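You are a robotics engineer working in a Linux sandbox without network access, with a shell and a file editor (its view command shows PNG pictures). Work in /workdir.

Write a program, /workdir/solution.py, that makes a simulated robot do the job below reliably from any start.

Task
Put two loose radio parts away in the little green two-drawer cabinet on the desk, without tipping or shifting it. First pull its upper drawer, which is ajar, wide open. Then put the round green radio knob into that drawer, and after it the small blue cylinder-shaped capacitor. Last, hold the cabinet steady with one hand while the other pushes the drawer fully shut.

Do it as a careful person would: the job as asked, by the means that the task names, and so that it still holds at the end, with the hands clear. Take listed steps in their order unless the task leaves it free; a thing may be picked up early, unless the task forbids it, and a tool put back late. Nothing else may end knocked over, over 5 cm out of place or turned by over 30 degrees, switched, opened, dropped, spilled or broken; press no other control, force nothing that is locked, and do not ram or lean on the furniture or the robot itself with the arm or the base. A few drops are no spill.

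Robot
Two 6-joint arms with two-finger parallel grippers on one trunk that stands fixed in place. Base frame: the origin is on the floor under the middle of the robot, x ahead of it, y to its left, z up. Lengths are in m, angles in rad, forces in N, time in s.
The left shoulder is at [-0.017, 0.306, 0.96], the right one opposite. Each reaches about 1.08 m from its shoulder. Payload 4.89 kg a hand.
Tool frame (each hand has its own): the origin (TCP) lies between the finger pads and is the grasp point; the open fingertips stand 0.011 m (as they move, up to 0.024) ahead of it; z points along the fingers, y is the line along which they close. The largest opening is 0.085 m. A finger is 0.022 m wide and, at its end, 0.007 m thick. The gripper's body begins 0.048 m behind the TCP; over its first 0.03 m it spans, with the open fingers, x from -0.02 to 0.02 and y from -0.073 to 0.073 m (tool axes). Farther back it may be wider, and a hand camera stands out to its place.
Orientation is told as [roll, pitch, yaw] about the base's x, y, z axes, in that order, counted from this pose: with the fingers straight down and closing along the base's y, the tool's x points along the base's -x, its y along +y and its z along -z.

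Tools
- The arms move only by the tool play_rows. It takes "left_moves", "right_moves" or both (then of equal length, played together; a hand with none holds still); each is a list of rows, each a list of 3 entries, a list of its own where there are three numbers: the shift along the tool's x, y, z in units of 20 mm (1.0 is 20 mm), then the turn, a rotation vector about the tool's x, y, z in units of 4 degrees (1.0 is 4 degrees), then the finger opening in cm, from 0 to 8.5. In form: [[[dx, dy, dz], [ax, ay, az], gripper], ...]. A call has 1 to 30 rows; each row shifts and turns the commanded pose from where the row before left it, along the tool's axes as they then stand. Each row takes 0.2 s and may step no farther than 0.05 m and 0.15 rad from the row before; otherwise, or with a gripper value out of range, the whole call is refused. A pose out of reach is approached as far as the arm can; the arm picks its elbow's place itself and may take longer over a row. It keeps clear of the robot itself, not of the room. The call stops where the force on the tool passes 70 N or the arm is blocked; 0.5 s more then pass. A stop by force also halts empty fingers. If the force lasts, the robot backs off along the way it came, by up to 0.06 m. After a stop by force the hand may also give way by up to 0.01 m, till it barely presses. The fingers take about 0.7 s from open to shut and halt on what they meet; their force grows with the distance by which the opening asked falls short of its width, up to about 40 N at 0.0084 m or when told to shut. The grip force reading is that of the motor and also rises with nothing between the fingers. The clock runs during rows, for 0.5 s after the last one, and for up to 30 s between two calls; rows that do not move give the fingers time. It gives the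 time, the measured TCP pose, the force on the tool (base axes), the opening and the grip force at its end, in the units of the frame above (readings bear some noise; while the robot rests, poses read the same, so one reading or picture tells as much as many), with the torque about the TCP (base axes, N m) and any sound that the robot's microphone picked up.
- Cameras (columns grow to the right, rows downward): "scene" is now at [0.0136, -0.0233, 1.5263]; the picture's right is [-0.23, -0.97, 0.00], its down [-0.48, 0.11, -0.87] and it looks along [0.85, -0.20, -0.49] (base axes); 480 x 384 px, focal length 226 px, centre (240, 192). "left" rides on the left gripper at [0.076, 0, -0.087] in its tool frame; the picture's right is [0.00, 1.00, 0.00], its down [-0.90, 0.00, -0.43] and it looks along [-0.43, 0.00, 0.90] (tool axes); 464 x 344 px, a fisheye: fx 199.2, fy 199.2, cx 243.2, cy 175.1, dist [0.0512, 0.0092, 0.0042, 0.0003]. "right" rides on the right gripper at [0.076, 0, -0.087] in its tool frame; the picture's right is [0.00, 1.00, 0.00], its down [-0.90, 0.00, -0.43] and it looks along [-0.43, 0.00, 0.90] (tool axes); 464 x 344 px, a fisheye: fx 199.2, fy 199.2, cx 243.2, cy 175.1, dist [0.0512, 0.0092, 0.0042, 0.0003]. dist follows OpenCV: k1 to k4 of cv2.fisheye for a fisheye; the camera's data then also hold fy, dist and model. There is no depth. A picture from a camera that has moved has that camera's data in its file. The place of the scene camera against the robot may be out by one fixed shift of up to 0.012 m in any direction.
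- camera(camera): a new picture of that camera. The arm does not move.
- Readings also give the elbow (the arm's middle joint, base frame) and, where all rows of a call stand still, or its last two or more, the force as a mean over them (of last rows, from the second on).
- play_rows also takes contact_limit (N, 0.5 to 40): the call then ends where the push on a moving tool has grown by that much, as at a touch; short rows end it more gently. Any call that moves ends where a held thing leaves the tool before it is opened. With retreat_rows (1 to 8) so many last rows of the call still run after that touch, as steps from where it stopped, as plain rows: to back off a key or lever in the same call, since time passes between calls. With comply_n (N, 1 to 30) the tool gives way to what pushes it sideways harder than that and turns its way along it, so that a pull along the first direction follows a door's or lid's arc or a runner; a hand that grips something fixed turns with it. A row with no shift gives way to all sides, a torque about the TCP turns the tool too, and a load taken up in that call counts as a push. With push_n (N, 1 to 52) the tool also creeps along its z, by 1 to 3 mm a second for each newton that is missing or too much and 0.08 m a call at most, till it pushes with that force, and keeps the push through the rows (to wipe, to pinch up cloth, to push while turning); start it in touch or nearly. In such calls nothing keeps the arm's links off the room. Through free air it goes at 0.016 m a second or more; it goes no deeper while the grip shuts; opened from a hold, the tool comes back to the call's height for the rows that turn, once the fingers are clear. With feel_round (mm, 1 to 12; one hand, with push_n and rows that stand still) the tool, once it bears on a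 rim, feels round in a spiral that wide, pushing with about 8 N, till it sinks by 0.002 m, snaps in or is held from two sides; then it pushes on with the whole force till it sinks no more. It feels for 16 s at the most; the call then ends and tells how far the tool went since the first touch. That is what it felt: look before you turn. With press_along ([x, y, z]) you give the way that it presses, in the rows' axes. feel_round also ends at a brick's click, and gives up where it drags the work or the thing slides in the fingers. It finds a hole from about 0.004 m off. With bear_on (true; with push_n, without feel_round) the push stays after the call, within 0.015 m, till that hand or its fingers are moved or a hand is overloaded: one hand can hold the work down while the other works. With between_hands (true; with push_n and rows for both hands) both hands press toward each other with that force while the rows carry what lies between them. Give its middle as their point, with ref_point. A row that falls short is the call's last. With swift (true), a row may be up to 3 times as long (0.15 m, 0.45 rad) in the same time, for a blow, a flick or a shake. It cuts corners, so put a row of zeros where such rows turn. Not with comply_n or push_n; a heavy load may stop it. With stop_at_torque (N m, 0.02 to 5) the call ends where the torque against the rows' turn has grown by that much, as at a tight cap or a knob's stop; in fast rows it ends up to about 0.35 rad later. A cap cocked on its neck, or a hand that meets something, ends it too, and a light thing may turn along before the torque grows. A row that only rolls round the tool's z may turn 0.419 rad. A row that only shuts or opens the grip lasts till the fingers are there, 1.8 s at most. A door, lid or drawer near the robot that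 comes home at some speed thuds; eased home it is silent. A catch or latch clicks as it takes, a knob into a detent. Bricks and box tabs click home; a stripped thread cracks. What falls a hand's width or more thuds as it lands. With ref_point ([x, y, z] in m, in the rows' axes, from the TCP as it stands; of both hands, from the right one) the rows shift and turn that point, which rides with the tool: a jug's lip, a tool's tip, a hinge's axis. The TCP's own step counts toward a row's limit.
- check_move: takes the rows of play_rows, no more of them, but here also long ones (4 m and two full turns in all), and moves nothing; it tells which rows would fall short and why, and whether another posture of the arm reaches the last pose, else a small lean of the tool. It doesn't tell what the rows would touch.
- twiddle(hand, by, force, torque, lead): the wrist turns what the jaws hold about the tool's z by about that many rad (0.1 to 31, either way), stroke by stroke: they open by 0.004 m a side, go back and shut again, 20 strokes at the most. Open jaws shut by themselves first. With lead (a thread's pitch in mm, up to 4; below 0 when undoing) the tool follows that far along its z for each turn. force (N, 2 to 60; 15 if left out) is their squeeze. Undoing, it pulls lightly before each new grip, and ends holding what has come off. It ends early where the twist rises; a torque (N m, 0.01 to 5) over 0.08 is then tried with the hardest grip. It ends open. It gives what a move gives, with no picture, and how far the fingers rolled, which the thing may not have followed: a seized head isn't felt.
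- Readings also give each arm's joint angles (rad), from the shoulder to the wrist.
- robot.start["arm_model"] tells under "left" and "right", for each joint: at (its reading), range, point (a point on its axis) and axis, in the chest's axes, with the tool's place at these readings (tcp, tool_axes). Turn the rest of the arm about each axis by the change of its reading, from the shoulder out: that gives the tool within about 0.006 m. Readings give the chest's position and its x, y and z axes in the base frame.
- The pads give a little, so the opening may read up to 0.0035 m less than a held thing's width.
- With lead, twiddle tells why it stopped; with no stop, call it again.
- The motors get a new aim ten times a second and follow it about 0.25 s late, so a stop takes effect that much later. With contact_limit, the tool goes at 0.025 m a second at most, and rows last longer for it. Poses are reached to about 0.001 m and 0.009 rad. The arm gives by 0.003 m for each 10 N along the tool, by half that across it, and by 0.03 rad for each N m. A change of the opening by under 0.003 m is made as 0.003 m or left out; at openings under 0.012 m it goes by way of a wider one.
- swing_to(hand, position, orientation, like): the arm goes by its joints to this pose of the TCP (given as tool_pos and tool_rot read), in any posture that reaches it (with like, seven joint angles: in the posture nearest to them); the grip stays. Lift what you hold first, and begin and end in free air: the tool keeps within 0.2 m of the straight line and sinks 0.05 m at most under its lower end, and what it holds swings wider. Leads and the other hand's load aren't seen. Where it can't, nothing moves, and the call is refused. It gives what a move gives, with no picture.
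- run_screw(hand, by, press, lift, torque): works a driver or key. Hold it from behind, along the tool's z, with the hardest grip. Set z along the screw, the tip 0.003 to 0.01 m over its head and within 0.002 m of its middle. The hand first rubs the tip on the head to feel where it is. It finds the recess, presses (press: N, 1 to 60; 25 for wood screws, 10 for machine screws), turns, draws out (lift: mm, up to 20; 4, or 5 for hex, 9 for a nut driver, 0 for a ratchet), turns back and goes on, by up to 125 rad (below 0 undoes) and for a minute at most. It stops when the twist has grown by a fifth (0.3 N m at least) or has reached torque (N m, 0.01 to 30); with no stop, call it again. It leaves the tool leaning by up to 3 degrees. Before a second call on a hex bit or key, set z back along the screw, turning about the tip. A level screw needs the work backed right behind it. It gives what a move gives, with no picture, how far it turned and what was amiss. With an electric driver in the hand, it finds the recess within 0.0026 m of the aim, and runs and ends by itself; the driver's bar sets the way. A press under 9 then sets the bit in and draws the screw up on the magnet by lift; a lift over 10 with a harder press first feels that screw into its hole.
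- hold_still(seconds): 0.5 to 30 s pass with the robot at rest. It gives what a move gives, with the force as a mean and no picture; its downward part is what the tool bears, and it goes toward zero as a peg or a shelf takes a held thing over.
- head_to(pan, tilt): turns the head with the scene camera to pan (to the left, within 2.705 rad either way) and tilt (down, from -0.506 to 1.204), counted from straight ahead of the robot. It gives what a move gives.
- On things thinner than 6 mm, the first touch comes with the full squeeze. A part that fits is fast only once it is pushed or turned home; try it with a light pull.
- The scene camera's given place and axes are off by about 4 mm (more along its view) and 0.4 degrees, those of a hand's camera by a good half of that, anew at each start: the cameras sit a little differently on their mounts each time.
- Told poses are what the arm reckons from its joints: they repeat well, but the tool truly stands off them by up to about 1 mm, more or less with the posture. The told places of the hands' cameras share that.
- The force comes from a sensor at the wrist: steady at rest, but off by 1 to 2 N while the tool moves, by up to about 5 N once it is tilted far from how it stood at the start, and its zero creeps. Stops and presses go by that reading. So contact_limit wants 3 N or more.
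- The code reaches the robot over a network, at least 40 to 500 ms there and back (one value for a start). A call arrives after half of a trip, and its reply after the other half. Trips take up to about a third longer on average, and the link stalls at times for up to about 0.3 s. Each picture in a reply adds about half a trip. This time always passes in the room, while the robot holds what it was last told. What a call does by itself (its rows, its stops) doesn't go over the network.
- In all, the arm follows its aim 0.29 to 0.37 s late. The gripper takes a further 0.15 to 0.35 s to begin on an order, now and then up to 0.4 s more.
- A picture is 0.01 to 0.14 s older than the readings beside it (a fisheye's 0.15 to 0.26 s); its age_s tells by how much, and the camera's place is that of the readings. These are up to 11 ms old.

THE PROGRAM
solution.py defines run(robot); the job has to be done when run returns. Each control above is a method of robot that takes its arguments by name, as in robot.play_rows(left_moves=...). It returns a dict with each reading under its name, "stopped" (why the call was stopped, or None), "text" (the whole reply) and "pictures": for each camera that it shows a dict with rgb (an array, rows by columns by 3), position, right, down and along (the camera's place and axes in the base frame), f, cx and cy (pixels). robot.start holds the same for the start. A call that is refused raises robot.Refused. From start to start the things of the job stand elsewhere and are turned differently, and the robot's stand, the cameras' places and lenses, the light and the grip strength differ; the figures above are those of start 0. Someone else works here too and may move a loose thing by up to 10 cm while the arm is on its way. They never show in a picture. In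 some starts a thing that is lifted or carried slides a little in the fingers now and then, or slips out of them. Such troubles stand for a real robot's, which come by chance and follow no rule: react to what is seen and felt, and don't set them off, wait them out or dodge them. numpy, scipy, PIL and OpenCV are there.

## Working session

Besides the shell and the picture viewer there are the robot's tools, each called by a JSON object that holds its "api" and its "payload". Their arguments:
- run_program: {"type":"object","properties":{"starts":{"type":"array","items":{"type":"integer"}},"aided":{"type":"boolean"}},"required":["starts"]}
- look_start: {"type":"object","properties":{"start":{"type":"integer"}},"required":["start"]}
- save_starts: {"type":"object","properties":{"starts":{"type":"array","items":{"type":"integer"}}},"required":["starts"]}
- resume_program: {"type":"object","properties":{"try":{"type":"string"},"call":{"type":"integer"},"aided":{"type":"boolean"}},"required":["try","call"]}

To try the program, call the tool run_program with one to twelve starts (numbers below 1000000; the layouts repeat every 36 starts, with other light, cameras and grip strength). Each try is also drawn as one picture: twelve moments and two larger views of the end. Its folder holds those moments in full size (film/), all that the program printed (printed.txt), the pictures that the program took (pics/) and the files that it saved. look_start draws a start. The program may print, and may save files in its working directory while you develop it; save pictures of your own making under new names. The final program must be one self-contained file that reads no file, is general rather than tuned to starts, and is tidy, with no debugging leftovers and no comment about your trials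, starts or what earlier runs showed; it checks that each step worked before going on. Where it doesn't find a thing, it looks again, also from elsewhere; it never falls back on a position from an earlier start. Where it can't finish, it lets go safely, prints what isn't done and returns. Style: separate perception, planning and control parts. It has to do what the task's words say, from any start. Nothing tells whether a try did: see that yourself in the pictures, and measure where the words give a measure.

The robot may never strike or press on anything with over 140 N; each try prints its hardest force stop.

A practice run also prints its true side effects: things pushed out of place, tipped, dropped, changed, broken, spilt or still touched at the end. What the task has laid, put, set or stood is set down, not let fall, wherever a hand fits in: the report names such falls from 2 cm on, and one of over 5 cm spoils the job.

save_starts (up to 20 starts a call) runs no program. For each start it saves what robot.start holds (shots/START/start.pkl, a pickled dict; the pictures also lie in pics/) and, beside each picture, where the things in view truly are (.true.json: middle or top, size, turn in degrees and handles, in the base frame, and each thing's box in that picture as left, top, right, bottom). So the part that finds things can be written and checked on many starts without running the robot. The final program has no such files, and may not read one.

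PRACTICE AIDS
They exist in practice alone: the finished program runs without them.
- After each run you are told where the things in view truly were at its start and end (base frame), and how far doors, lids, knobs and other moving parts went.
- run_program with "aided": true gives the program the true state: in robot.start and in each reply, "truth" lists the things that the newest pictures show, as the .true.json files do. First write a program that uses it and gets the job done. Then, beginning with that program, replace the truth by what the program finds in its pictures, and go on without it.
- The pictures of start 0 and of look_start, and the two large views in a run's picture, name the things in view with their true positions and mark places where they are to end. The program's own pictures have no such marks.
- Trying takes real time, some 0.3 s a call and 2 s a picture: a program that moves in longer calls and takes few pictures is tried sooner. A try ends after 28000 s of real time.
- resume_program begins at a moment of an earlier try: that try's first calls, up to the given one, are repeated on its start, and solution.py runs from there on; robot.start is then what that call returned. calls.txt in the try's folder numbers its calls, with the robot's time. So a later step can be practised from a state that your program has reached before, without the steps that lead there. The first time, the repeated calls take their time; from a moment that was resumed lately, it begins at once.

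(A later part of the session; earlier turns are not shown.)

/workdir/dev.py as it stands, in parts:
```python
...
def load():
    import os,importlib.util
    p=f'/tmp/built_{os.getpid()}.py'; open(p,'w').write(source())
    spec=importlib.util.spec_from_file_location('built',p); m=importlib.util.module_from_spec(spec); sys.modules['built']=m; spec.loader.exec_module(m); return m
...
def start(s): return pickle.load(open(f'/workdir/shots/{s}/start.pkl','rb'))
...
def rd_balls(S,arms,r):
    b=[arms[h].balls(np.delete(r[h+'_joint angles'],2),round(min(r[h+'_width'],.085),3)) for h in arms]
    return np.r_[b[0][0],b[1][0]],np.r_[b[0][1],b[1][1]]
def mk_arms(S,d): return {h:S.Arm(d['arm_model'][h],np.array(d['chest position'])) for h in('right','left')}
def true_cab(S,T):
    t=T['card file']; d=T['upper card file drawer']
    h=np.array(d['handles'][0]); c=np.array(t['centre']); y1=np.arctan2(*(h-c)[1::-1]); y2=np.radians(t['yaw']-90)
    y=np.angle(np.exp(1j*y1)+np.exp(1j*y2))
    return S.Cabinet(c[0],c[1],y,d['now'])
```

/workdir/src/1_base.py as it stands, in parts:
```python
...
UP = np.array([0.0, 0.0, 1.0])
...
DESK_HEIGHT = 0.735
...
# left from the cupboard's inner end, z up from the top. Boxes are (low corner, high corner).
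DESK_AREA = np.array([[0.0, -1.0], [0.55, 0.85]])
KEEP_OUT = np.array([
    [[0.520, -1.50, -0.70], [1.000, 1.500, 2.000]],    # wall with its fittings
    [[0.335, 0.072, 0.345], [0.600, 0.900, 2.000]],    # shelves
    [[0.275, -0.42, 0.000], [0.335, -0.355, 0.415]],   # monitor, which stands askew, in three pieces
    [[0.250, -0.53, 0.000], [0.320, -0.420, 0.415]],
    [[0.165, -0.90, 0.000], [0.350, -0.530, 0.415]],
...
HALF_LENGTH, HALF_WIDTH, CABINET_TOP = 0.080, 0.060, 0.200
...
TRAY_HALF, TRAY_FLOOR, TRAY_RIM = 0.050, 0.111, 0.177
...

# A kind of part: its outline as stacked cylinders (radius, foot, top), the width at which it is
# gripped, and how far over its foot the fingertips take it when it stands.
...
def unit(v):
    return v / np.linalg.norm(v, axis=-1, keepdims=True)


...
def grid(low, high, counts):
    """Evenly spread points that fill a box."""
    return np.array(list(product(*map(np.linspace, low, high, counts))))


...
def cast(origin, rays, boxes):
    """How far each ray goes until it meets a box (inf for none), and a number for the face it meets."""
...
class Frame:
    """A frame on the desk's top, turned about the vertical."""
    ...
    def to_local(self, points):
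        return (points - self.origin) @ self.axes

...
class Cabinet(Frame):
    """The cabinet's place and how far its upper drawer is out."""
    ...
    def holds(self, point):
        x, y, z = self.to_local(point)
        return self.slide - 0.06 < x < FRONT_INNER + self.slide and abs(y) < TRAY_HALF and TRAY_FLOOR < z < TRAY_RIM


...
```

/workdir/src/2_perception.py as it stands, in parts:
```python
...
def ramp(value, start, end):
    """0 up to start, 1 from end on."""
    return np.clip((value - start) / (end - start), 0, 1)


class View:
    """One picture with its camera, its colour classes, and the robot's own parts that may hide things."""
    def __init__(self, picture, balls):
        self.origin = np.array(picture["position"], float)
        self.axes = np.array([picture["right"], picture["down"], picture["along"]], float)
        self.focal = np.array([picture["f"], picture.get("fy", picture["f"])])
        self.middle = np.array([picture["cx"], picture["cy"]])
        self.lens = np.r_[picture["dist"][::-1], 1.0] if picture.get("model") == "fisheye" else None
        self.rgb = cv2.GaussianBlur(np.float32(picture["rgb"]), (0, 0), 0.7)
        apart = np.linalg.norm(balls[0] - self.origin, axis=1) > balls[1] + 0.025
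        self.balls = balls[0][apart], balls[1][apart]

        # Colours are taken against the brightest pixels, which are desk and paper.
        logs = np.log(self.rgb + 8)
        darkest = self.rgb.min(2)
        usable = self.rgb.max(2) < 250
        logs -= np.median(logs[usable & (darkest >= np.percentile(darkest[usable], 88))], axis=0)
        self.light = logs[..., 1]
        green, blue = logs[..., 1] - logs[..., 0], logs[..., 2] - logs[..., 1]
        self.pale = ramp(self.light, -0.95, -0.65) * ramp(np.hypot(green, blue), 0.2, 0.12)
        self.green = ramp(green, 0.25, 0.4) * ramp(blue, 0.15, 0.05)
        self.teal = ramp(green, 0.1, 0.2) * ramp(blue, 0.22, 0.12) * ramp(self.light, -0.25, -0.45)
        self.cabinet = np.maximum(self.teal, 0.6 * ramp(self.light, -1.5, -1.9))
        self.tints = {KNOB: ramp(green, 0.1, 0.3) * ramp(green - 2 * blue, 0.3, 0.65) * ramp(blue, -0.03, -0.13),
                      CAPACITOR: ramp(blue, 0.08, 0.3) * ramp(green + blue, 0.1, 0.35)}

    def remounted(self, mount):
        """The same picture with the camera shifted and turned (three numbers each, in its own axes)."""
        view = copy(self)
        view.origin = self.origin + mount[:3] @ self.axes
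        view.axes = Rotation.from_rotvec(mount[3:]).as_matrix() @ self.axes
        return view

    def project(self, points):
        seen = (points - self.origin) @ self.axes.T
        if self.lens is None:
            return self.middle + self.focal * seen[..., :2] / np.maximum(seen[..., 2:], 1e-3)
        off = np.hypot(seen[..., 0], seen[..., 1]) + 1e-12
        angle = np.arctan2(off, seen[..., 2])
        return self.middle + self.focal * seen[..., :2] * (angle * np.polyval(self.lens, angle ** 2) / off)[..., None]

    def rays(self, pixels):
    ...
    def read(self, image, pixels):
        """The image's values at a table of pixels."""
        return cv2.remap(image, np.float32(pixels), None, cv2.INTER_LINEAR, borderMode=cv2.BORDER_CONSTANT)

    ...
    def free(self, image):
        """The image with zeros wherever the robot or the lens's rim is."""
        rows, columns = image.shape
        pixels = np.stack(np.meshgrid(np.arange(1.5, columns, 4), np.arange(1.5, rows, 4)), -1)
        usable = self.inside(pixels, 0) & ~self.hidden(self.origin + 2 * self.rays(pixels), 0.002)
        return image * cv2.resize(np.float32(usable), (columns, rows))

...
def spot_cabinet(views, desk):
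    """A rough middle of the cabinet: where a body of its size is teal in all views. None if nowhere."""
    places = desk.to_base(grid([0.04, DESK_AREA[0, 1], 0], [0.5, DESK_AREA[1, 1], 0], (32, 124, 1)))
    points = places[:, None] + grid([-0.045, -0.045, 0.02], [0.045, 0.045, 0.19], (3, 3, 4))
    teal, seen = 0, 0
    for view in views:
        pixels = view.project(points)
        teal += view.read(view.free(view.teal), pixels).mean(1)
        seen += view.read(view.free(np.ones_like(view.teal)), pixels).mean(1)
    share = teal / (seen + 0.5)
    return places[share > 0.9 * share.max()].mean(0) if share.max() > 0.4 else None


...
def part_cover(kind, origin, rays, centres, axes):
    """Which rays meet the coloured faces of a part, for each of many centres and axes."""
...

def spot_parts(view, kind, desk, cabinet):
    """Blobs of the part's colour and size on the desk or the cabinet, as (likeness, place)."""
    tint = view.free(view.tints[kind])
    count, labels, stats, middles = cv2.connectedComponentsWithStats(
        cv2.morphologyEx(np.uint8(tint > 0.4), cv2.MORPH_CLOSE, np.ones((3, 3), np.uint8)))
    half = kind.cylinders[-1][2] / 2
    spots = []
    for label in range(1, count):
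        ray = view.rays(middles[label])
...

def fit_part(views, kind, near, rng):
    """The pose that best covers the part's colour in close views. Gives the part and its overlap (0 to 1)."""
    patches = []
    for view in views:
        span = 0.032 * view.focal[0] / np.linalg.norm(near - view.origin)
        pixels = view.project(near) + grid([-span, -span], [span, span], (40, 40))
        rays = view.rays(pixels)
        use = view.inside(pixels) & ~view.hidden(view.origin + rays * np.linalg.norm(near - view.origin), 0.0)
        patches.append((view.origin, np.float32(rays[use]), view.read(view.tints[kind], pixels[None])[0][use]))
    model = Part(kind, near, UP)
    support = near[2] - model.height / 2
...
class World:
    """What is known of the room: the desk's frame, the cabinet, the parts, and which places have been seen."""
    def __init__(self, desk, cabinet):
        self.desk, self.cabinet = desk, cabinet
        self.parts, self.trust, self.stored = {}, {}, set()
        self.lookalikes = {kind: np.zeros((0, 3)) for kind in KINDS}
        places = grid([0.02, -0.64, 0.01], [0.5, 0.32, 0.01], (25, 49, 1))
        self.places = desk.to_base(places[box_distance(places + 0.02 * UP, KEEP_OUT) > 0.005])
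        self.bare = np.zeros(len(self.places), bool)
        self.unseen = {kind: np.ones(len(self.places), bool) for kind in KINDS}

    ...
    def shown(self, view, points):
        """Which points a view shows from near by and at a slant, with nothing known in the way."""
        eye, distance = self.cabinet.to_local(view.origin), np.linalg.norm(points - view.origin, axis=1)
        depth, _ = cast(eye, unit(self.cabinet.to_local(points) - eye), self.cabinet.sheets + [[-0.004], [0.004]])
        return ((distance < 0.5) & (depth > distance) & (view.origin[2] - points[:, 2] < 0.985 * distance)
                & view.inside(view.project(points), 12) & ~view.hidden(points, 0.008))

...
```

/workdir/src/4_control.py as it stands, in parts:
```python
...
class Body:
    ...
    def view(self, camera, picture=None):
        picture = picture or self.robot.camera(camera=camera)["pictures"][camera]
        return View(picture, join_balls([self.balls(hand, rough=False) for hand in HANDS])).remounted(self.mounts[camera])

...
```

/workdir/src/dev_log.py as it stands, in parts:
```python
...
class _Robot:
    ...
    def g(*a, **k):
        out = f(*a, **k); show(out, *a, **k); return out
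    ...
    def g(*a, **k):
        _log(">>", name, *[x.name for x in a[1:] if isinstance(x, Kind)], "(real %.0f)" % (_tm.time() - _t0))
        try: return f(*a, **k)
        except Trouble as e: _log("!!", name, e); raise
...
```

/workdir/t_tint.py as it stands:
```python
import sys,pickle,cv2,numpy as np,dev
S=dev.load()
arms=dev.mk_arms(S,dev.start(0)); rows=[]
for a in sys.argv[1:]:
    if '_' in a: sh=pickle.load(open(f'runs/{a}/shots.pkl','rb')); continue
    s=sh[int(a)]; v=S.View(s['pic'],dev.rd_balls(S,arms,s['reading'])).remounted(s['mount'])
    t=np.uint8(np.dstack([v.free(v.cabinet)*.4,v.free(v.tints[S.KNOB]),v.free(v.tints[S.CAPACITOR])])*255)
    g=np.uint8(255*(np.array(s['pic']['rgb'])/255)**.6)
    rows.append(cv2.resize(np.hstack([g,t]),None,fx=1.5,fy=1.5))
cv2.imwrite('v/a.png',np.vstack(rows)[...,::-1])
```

View /workdir/v/a.png

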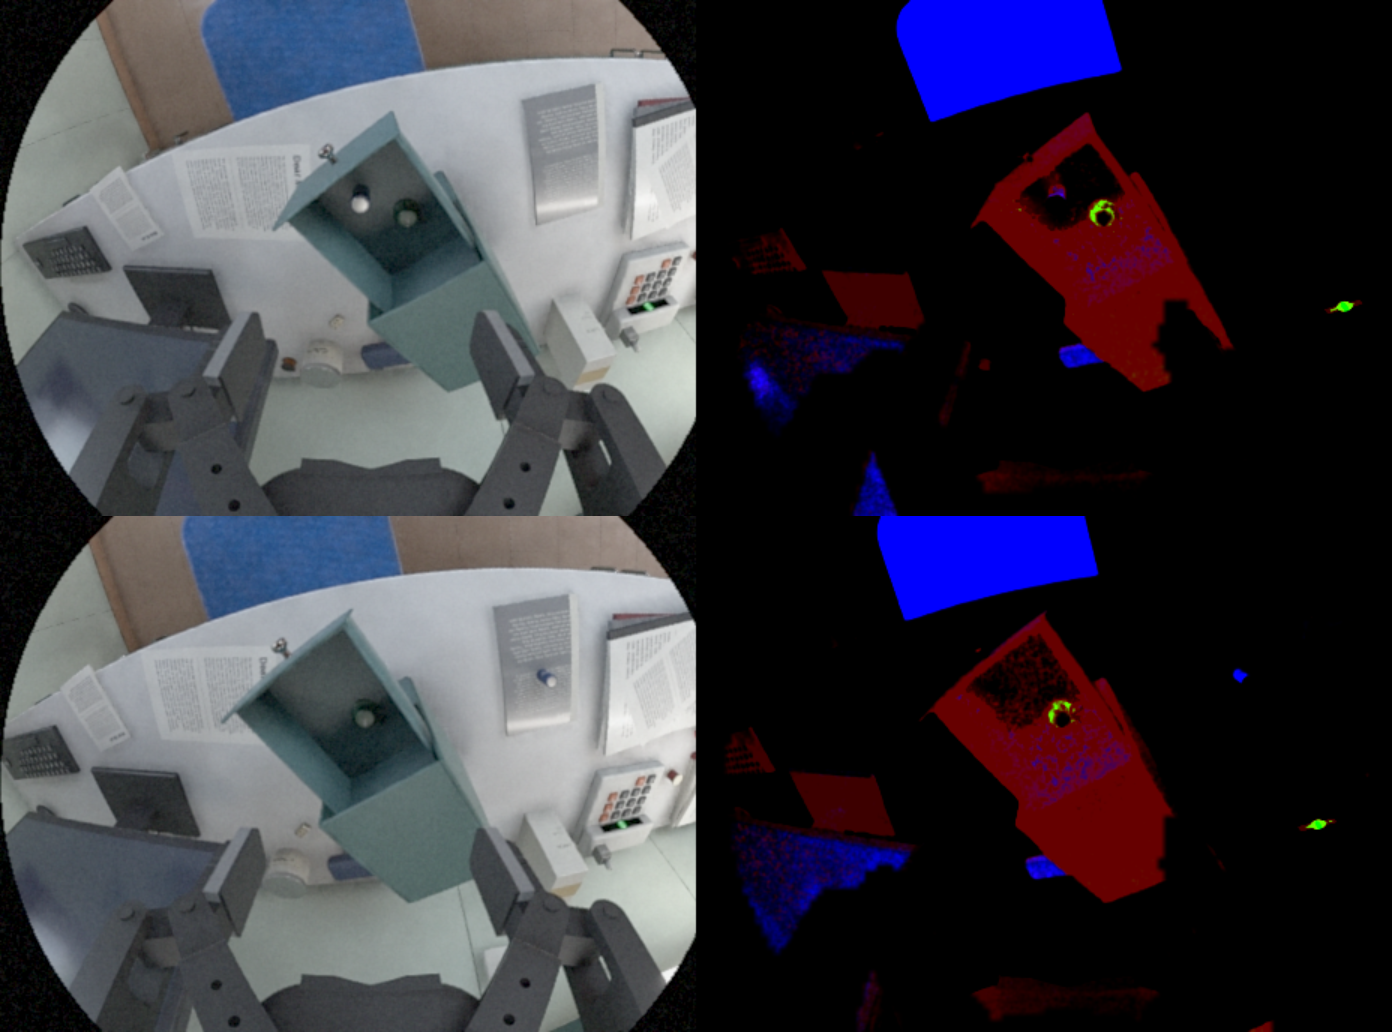

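```bash
cd /workdir; cat > t_col.py <<'E'
import sys,pickle,cv2,numpy as np,dev,glob
S=dev.load()
arms=dev.mk_arms(S,dev.start(0))
for run in sys.argv[1:]:
    sh=pickle.load(open(f'runs/{run}/shots.pkl','rb'))
    for kind,name in((S.KNOB,'radio knob'),(S.CAPACITOR,'capacitor')):
      n={}
      for i,s in enumerate(sh):
        if name not in s['truth'] or s['cam']=='scene': continue
        v=S.View(s['pic'],dev.rd_balls(S,arms,s['reading'])).remounted(s['mount'])
        c=np.array(s['truth'][name]['centre']); d=np.linalg.norm(c-v.origin); cab=S.Cabinet(*s['cab'])
        W=S.World(S.Frame(*s['desk']),cab)
        if not W.shown(v,c[None])[0]: continue
        key=(c[2]>.8, d<.25); n[key]=n.get(key,0)+1
        if n[key]>3: continue
        p=v.project(c); R=int(.035*200/d); px=np.round(p+S.grid([-R,-R],[R,R],(2*R+1,2*R+1)))
        cover=S.part_cover(kind,v.origin,v.rays(px),c[None],S.UP[None])[0]
        logs=np.log(v.rgb+8); dark=v.rgb.min(2); us=v.rgb.max(2)<250; logs-=np.median(logs[us&(dark>=np.percentile(dark[us],88))],axis=0)
        L=v.read(logs,px[None])[0]; g,b,l=L[:,1]-L[:,0],L[:,2]-L[:,1],L[:,1]
        if cover.sum()<3: continue
        q=lambda x:np.percentile(x,[25,50,75]).round(2)
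        print(run,i,kind.name[:3],'drawer' if c[2]>.8 else 'desk  ','%.2f'%d,cover.sum(),'g',q(g[cover]),'b',q(b[cover]),'l',q(l[cover])[1],'| bg g',q(g[~cover]),'b',q(b[~cover]),'l',q(l[~cover])[1])
E
python t_col.py 009_start0 009_start4
```

```text
009_start0 6 kno desk   0.34 212 g [0.13 0.24 0.32] b [-0.17 -0.14 -0.09] l -0.96 | bg g [-0.    0.    0.01] b [-0.    0.    0.01] l -0.25
009_start0 8 kno drawer 0.14 1318 g [0.2  0.36 0.48] b [-0.17 -0.09 -0.01] l -1.54 | bg g [0.03 0.22 0.35] b [0.01 0.06 0.08] l -1.57
009_start0 9 kno drawer 0.29 288 g [0.14 0.24 0.32] b [-0.11 -0.08 -0.06] l -1.89 | bg g [0.14 0.28 0.39] b [0.02 0.05 0.08] l -1.97
009_start0 12 kno drawer 0.22 508 g [0.26 0.39 0.47] b [-0.16 -0.11 -0.04] l -1.76 | bg g [0.31 0.34 0.37] b [0.04 0.06 0.1 ] l -1.69
009_start0 13 kno drawer 0.29 293 g [0.14 0.21 0.3 ] b [-0.15 -0.11 -0.09] l -1.86 | bg g [0.1  0.27 0.41] b [-0.01  0.03  0.06] l -1.95
009_start0 22 kno drawer 0.23 578 g [0.27 0.35 0.42] b [-0.25 -0.18 -0.1 ] l -2.05 | bg g [0.18 0.28 0.37] b [-0.    0.04  0.08] l -2.04
009_start0 26 kno drawer 0.27 319 g [0.33 0.4  0.5 ] b [-0.26 -0.21 -0.15] l -2.02 | bg g [0.25 0.34 0.41] b [-0.01  0.03  0.07] l -1.86
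009_start0 32 kno desk   0.49 100 g [0.06 0.07 0.08] b [0.11 0.11 0.12] l -0.96 | bg g [0.06 0.08 0.09] b [0.11 0.13 0.14] l -0.99
009_start0 35 kno desk   0.49 101 g [-0.69 -0.48 -0.31] b [-0.04 -0.02  0.01] l -1.2 | bg g [-0.04 -0.03 -0.02] b [-0.04 -0.03 -0.02] l -0.42
009_start0 3 cap desk   0.45 93 g [0.03 0.1  0.18] b [0.09 0.19 0.32] l -1.0 | bg g [-0.01 -0.    0.01] b [-0.03 -0.01  0.01] l -0.46
009_start0 6 cap desk   0.31 98 g [0.03 0.08 0.14] b [0.11 0.2  0.3 ] l -1.23 | bg g [0.01 0.03 0.04] b [0.02 0.04 0.06] l -0.73
009_start0 8 cap desk   0.42 85 g [0.05 0.11 0.19] b [0.15 0.26 0.38] l -1.21 | bg g [-0.02 -0.    0.01] b [0.01 0.03 0.05] l -0.53
009_start0 11 cap desk   0.17 359 g [0.09 0.13 0.18] b [0.17 0.27 0.33] l -1.22 | bg g [0.01 0.02 0.03] b [0.01 0.03 0.05] l -0.7
009_start0 12 cap drawer 0.13 939 g [0.22 0.39 0.43] b [0.23 0.4  0.47] l -1.42 | bg g [0.05 0.09 0.38] b [0.   0.03 0.06] l -1.17
009_start0 13 cap drawer 0.28 133 g [0.06 0.15 0.21] b [0.03 0.1  0.16] l -2.04 | bg g [0.08 0.12 0.23] b [-0.02  0.    0.04] l -1.48
009_start0 22 cap drawer 0.21 301 g [0.03 0.09 0.16] b [0.05 0.11 0.17] l -2.43 | bg g [0.08 0.2  0.26] b [-0.01  0.02  0.06] l -2.04
009_start0 26 cap drawer 0.24 233 g [0.12 0.22 0.27] b [0.04 0.08 0.15] l -2.0 | bg g [0.23 0.29 0.32] b [-0.02  0.03  0.06] l -0.93
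009_start0 40 cap drawer 0.36 57 g [0.13 0.27 0.33] b [0.1  0.16 0.22] l -1.78 | bg g [0.23 0.26 0.29] b [-0.02 -0.    0.02] l -1.7
009_start0 41 cap drawer 0.36 57 g [0.04 0.17 0.29] b [0.12 0.18 0.22] l -1.68 | bg g [0.24 0.28 0.31] b [0.   0.02 0.04] l -1.83
009_start4 6 kno desk   0.34 208 g [0.1  0.18 0.24] b [-0.15 -0.12 -0.07] l -0.92 | bg g [-0.02 -0.02 -0.01] b [-0.01 -0.01 -0.  ] l -0.37
009_start4 7 kno desk   0.18 729 g [0.17 0.25 0.35] b [-0.21 -0.16 -0.11] l -0.85 | bg g [-0.01 -0.    0.  ] b [-0.01 -0.01  0.  ] l -0.24
009_start4 8 kno desk   0.32 261 g [0.1  0.19 0.26] b [-0.15 -0.1  -0.04] l -0.96 | bg g [-0.02 -0.01  0.01] b [-0.    0.01  0.02] l -0.37
009_start4 9 kno desk   0.35 201 g [0.1  0.16 0.23] b [-0.12 -0.08 -0.03] l -0.87 | bg g [-0.02 -0.02 -0.  ] b [0.   0.01 0.03] l -0.34
009_start4 10 kno desk   0.18 740 g [0.18 0.34 0.45] b [-0.29 -0.24 -0.13] l -0.92 | bg g [-0.03 -0.01  0.  ] b [-0.04 -0.02 -0.  ] l -0.22
009_start4 11 kno drawer 0.14 1347 g [0.32 0.47 0.57] b [-0.26 -0.19 -0.06] l -1.14 | bg g [0.05 0.25 0.39] b [0.   0.04 0.07] l -1.31
009_start4 12 kno drawer 0.29 288 g [0.17 0.25 0.33] b [-0.14 -0.11 -0.06] l -2.3 | bg g [0.17 0.31 0.43] b [0.04 0.06 0.08] l -1.94
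009_start4 13 kno drawer 0.30 433 g [0.25 0.4  0.53] b [-0.21 -0.14  0.01] l -2.06 | bg g [0.27 0.35 0.43] b [0.   0.04 0.07] l -2.16
009_start4 16 kno drawer 0.25 502 g [0.29 0.36 0.53] b [-0.23 -0.16 -0.1 ] l -2.2 | bg g [0.32 0.41 0.47] b [0.02 0.03 0.05] l -2.06
009_start4 47 kno drawer 0.25 388 g [0.26 0.38 0.48] b [-0.24 -0.16 -0.11] l -2.01 | bg g [0.28 0.39 0.46] b [0.01 0.04 0.06] l -1.79
009_start4 6 cap desk   0.34 102 g [0.03 0.06 0.09] b [0.11 0.18 0.25] l -1.21 | bg g [-0.02 -0.01 -0.  ] b [-0.    0.    0.02] l -0.68
009_start4 7 cap desk   0.16 343 g [0.04 0.08 0.15] b [0.13 0.19 0.31] l -1.07 | bg g [-0.01 -0.    0.  ] b [-0.01  0.    0.03] l -0.63
009_start4 8 cap desk   0.35 111 g [0.02 0.06 0.1 ] b [0.11 0.17 0.23] l -1.14 | bg g [-0.02 -0.01 -0.  ] b [-0.    0.01  0.02] l -0.63
009_start4 9 cap desk   0.37 94 g [0.02 0.05 0.08] b [0.13 0.2  0.24] l -1.17 | bg g [-0.03 -0.02 -0.01] b [0.   0.01 0.02] l -0.51
009_start4 14 cap desk   0.17 249 g [0.05 0.08 0.11] b [0.12 0.17 0.25] l -1.09 | bg g [-0.01 -0.    0.01] b [-0.01  0.    0.02] l -0.76
009_start4 46 cap desk   0.18 438 g [0.04 0.1  0.18] b [0.11 0.23 0.35] l -1.23 | bg g [-0.02 -0.01 -0.  ] b [-0.02 -0.02 -0.  ] l -0.45
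009_start4 47 cap drawer 0.13 776 g [0.09 0.28 0.38] b [0.17 0.43 0.53] l -0.81 | bg g [0.02 0.06 0.34] b [0.01 0.06 0.08] l -1.11
009_start4 48 cap drawer 0.28 129 g [0.07 0.21 0.27] b [0.15 0.22 0.31] l -1.73 | bg g [0.14 0.21 0.29] b [0.03 0.05 0.08] l -1.44
```

```bash
cd /workdir; cat > ed.py <<'E'
def sub(f,a,b):
    import glob
    f=glob.glob(f'/workdir/src/{f}*.py')[0]
    s=open(f).read(); assert s.count(a)==1,(f,a,s.count(a)); open(f,'w').write(s.replace(a,b))
def between(f,a,b,new):
    import glob
    f=glob.glob(f'/workdir/src/{f}*.py')[0]
    s=open(f).read(); assert s.count(a)==1,(f,a,s.count(a)); i=s.index(a); j=s.index(b,i+len(a)) if b else len(s); open(f,'w').write(s[:i]+new+s[j:])
E
python - <<'E'
from ed import *
between(2,'        self.tints = {KNOB','\n    def remounted','''        around = cv2.medianBlur(np.uint8(np.clip(128 + 200 * blue, 0, 255)), 61)
        bluer = blue - (np.float32(around) - 127.5) / 200
        self.tints = {KNOB: ramp(bluer, -0.03, -0.11) * ramp(blue, 0.0, -0.08) * ramp(green, 0.05, 0.16),
                      CAPACITOR: ramp(bluer, 0.04, 0.16) * ramp(blue, 0.03, 0.13) * ramp(green, -0.08, 0.0)}
''')
between(2,'def spot_parts(','\n\ndef fit_part','''def resting_place(origin, ray, kind, desk, cabinet):
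    """Where a part seen along a ray would be: on the cabinet, in its drawer or on the desk. None if nowhere."""
    def at(support):
        return origin + ray * (DESK_HEIGHT + support + kind.cylinders[-1][2] / 2 - origin[2]) / ray[2]

    def in_sight(place):
        blocked = min(cast(frame.to_local(origin), ray[None] @ frame.axes, boxes)[0][0]
                      for frame, boxes in ((cabinet, cabinet.sheets), (desk, KEEP_OUT)))
        return blocked > np.linalg.norm(place - origin)

    on_top, in_drawer, on_desk = at(CABINET_TOP), at(TRAY_FLOOR), at(0.0)
    flat = desk.to_local(on_desk)[:2]
    options = ((on_top, (np.abs(cabinet.to_local(on_top)[:2]) < [HALF_LENGTH - 0.005, HALF_WIDTH - 0.005]).all()),
               (in_drawer, cabinet.holds(in_drawer)),
               (on_desk, ((flat > WORK_AREA[0]) & (flat < WORK_AREA[1])).all()))
    return next((place for place, borne in options if borne and in_sight(place)), None)


def spot_parts(view, kind, desk, cabinet):
    """Blobs of the part's colour and size, as (likeness, place)."""
    tint = view.free(view.tints[kind])
    count, labels, stats, middles = cv2.connectedComponentsWithStats(
        cv2.morphologyEx(np.uint8(cv2.GaussianBlur(tint, (0, 0), 0.8) > 0.35), cv2.MORPH_CLOSE, np.ones((3, 3), np.uint8)))
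    spots = []
    for label in np.flatnonzero(stats[1:, cv2.CC_STAT_AREA] >= 5) + 1:
        ray = view.rays(middles[label])
        place = resting_place(view.origin, ray, kind, desk, cabinet) if ray[2] < -0.3 else None
        if place is None:
            continue
        blob, distance = labels == label, np.linalg.norm(place - view.origin)
        scale = distance / view.focal[0]
        area = tint[blob].sum() * scale ** 2 / kind.shown_area
        width, length = (np.sort(cv2.minAreaRect(cv2.findNonZero(np.uint8(blob)))[1]) + 1) * scale
        likeness = ramp(area, 0.0, 1.0) * ramp(area, 4.0, 2.5) * ramp(length, 0.055, 0.04) * ramp(width, 0.004, 0.012)
        if likeness > 0.1:
            spots.append((likeness * ramp(distance, 1.0, 0.3), place))
    return spots
''')
sub(1,'''DESK_AREA = np.array([[0.0, -1.0], [0.55, 0.85]])
''','''WORK_AREA = np.array([[0.0, -0.62], [0.52, 0.34]])     # the part of the top that is within the arms' reach
''')
between(1,'# A kind of part','KINDS =','''# A kind of part: its outline as stacked cylinders (radius, foot, top), the width at which it is gripped,
# how far over its foot the fingertips take it when it stands, and how much of its colour a view shows.
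Kind = namedtuple("Kind", "name cylinders grip_width tip_height shown_area")
KNOB = Kind("knob", ((0.014, 0.0, 0.005), (0.0095, 0.005, 0.017)), 0.019, 0.0065, 4.5e-4)
CAPACITOR = Kind("capacitor", ((0.009, 0.0, 0.028),), 0.018, 0.010, 2.5e-4)
''')
sub(2,'grid([0.04, DESK_AREA[0, 1], 0], [0.5, DESK_AREA[1, 1], 0], (32, 124, 1))','grid([*WORK_AREA[0], 0], [*WORK_AREA[1], 0], (36, 65, 1))')
sub(2,'grid([0.02, -0.64, 0.01], [0.5, 0.32, 0.01], (25, 49, 1))','grid([*WORK_AREA[0] + 0.02, 0.01], [*WORK_AREA[1] - 0.02, 0.01], (25, 47, 1))')
sub(2,'''        return ((distance < 0.5) & (depth > distance) & (view''','''        depth = np.minimum(depth, cast(self.desk.to_local(view.origin), unit(points - view.origin) @ self.desk.axes, KEEP_OUT)[0])
        return ((distance < 0.5) & (depth > distance) & (view''')
E
cat > t_spot.py <<'E'
import sys,pickle,cv2,numpy as np,dev,glob
S=dev.load()
arms=dev.mk_arms(S,dev.start(0))
for run in sys.argv[1:]:
    sh=pickle.load(open(f'runs/{run}/shots.pkl','rb')); out={}
    for i,s in enumerate(sh):
        if s['cam']=='scene' or 'card file' not in s['truth']: continue
        v=S.View(s['pic'],dev.rd_balls(S,arms,s['reading'])).remounted(s['mount'])
        cab=dev.true_cab(S,s['truth']); W=S.World(S.Frame(*s['desk']),cab)
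        if 'confirm_cabinet' in s['who']: continue
        for kind,name in((S.KNOB,'radio knob'),(S.CAPACITOR,'capacitor')):
            c=np.array(s['truth'].get(name,{'centre':[9,9,9]})['centre'])
            sp=S.spot_parts(v,kind,W.desk,cab)
            good=max([l for l,p in sp if np.linalg.norm(p-c)<.02],default=0); bad=[(l,p) for l,p in sp if np.linalg.norm(p-c)>=.02]
            if W.shown(v,c[None])[0]: out.setdefault(kind.name+(' drawer' if c[2]>.8 else ' desk'),[]).append('%d:%.2f'%(i,good))
            if bad:
                l,p=max(bad,key=lambda x:x[0]); out.setdefault(kind.name+' FALSE',[]).append('%d:%.2f(%.2f %.2f %.2f)'%(i,l,*W.desk.to_local(p)))
    for k in sorted(out): print(run,k,' '.join(out[k][:40]))
E
python t_spot.py 009_start0 009_start4 008_start4
```

```text
009_start0 capacitor FALSE 11:0.25(0.01 0.14 0.01) 18:0.87(0.00 -0.13 0.01) 26:0.78(0.01 -0.36 0.01) 28:0.64(0.00 -0.46 0.01) 32:0.64(0.01 -0.24 0.01) 35:0.19(0.01 -0.27 0.01) 41:0.10(0.13 -0.12 0.12) 43:0.22(0.00 -0.12 0.01) 71:0.13(0.01 -0.39 0.01) 77:0.17(0.00 -0.57 0.01)
009_start0 capacitor desk 6:0.94 9:0.79 10:0.89 11:1.00
009_start0 capacitor drawer 13:0.41 22:0.77 40:0.62 41:0.59 42:0.25 47:1.00 55:0.69 56:0.80 79:0.80 80:0.91 81:0.22
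009_start0 knob FALSE 26:0.14(0.09 -0.15 0.12) 52:0.10(0.14 -0.18 0.12)
009_start0 knob desk 6:0.94 35:0.00 36:0.00 67:0.00 69:0.00
009_start0 knob drawer 9:0.90 13:1.00 22:1.00 26:1.00 42:0.79 47:1.00 81:0.71
009_start4 capacitor FALSE 4:0.14(0.05 -0.09 0.12) 6:0.35(0.18 -0.24 0.21) 14:0.13(0.01 -0.08 0.01) 23:0.16(0.00 -0.34 0.01) 39:0.14(0.01 -0.32 0.01) 43:0.16(0.03 -0.07 0.12) 44:0.29(0.05 -0.08 0.12)
009_start4 capacitor desk 6:0.84 7:0.94 8:0.89 9:0.90 12:0.73 13:0.71 14:1.00 15:0.78 16:0.73 17:0.89 20:0.90 45:0.76 46:1.00
009_start4 capacitor drawer 48:0.80
009_start4 knob desk 6:0.83 7:1.00 8:0.87 9:0.64 10:1.00 35:0.00 42:0.00
009_start4 knob drawer 12:0.99 13:1.00 16:1.00 48:1.00
008_start4 capacitor FALSE 11:0.96(0.00 0.06 0.01) 13:0.87(0.06 -0.09 0.12) 22:0.82(0.00 -0.33 0.01) 26:0.48(0.01 -0.25 0.01) 35:0.53(0.05 -0.08 0.12) 51:0.87(0.00 -0.39 0.01) 54:0.25(0.01 -0.38 0.01) 57:0.31(0.05 -0.08 0.12) 58:0.39(0.05 -0.08 0.12) 60:0.69(0.00 -0.08 0.01) 72:0.17(0.05 -0.08 0.12) 87:0.13(0.00 -0.35 0.01) 90:0.24(0.05 -0.08 0.12) 91:0.45(0.05 -0.08 0.12) 95:0.38(0.14 -0.23 0.21) 105:0.13(0.04 -0.08 0.12) 122:0.46(0.05 -0.08 0.12)
008_start4 capacitor desk 8:0.73 10:0.78 15:0.86 38:0.89 60:0.90 61:0.64 75:0.87 77:0.79 80:0.78 93:0.90 108:0.91
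008_start4 knob desk 9:1.00 11:1.00 47:0.00
008_start4 knob drawer 27:1.00 32:0.94 61:0.77
```

```bash
cd /workdir; python t_tint.py 008_start4 13 122 009_start4 6
```

```text
(no output)
```

View /workdir/v/a.png

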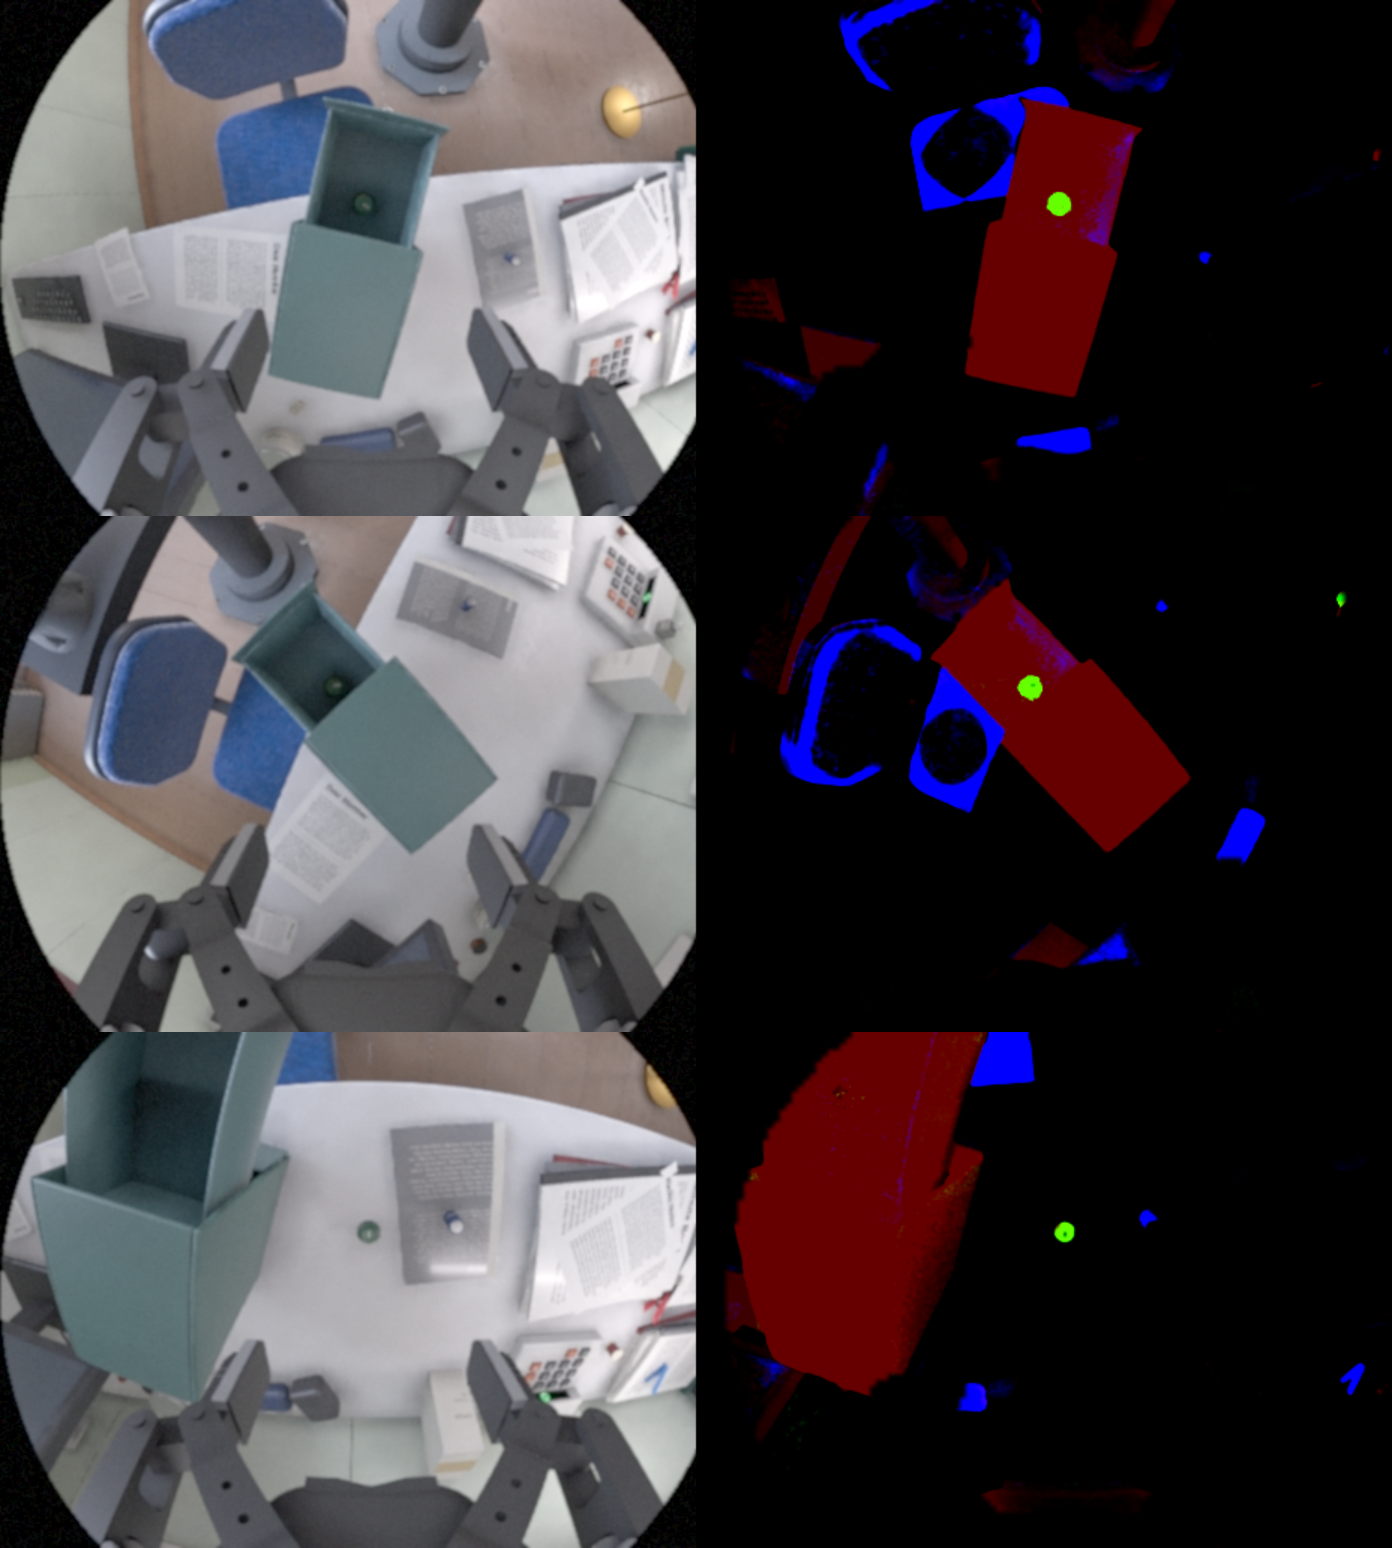

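```bash
cd /workdir; python - <<'E'
from ed import *
sub(2,'''        likeness = ramp(area, 0.0, 1.0) * ramp(area, 4.0, 2.5) * ramp(length, 0.055, 0.04) * ramp(width, 0.004, 0.012)
''','''        surroundings = cv2.circle(np.zeros(tint.shape, np.uint8), np.int32(middles[label]), int(0.04 / scale), 1, -1)
        alone = tint[blob].sum() / tint[surroundings > 0].sum()
        likeness = (ramp(area, 0.0, 1.0) * ramp(area, 4.0, 2.5) * ramp(length, 0.055, 0.04) * ramp(width, 0.004, 0.012)
                    * ramp(alone, 0.35, 0.65))
''')
sub(1,'[[0.0, -0.62], [0.52, 0.34]]','[[0.022, -0.62], [0.52, 0.34]]')
E
python t_spot.py 009_start0 009_start4 008_start4; ls runs; python - <<'E'
import pickle
for r in ('004_start0','005_start4','005_start13','007_start4'):
    s=pickle.load(open(f'/workdir/runs/{r}/shots.pkl','rb')); print(r,len(s),type(s[0]),list(s[0])[:12] if isinstance(s[0],dict) else len(s[0]))
E
```

```text
009_start0 capacitor desk 6:0.94 9:0.79 10:0.89 11:1.00
009_start0 capacitor drawer 13:0.41 22:0.77 40:0.62 41:0.59 42:0.25 47:1.00 55:0.69 56:0.80 79:0.80 80:0.91 81:0.17
009_start0 knob desk 6:0.94 35:0.00 36:0.00 67:0.00 69:0.00
009_start0 knob drawer 9:0.90 13:1.00 22:1.00 26:1.00 42:0.79 47:1.00 81:0.71
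009_start4 capacitor FALSE 6:0.13(0.18 -0.24 0.21)
009_start4 capacitor desk 6:0.84 7:0.94 8:0.89 9:0.90 12:0.73 13:0.71 14:1.00 15:0.78 16:0.73 17:0.89 20:0.90 45:0.76 46:1.00
009_start4 capacitor drawer 48:0.80
009_start4 knob desk 6:0.83 7:1.00 8:0.87 9:0.64 10:1.00 35:0.00 42:0.00
009_start4 knob drawer 12:0.99 13:1.00 16:1.00 48:1.00
008_start4 capacitor FALSE 13:0.37(0.06 -0.09 0.12)
008_start4 capacitor desk 8:0.73 10:0.78 15:0.86 38:0.89 60:0.90 61:0.64 75:0.87 77:0.79 80:0.78 93:0.90 108:0.91
008_start4 knob desk 9:1.00 11:1.00 47:0.00
008_start4 knob drawer 27:1.00 32:0.94 61:0.77
002_start1
004_start0
005_start13
005_start4
006_start4
007_start4
008_start4
009_start0
009_start4
004_start0 10 <class 'tuple'> 2
005_start4 9 <class 'tuple'> 4
005_start13 9 <class 'tuple'> 4
007_start4 11 <class 'tuple'> 4
```

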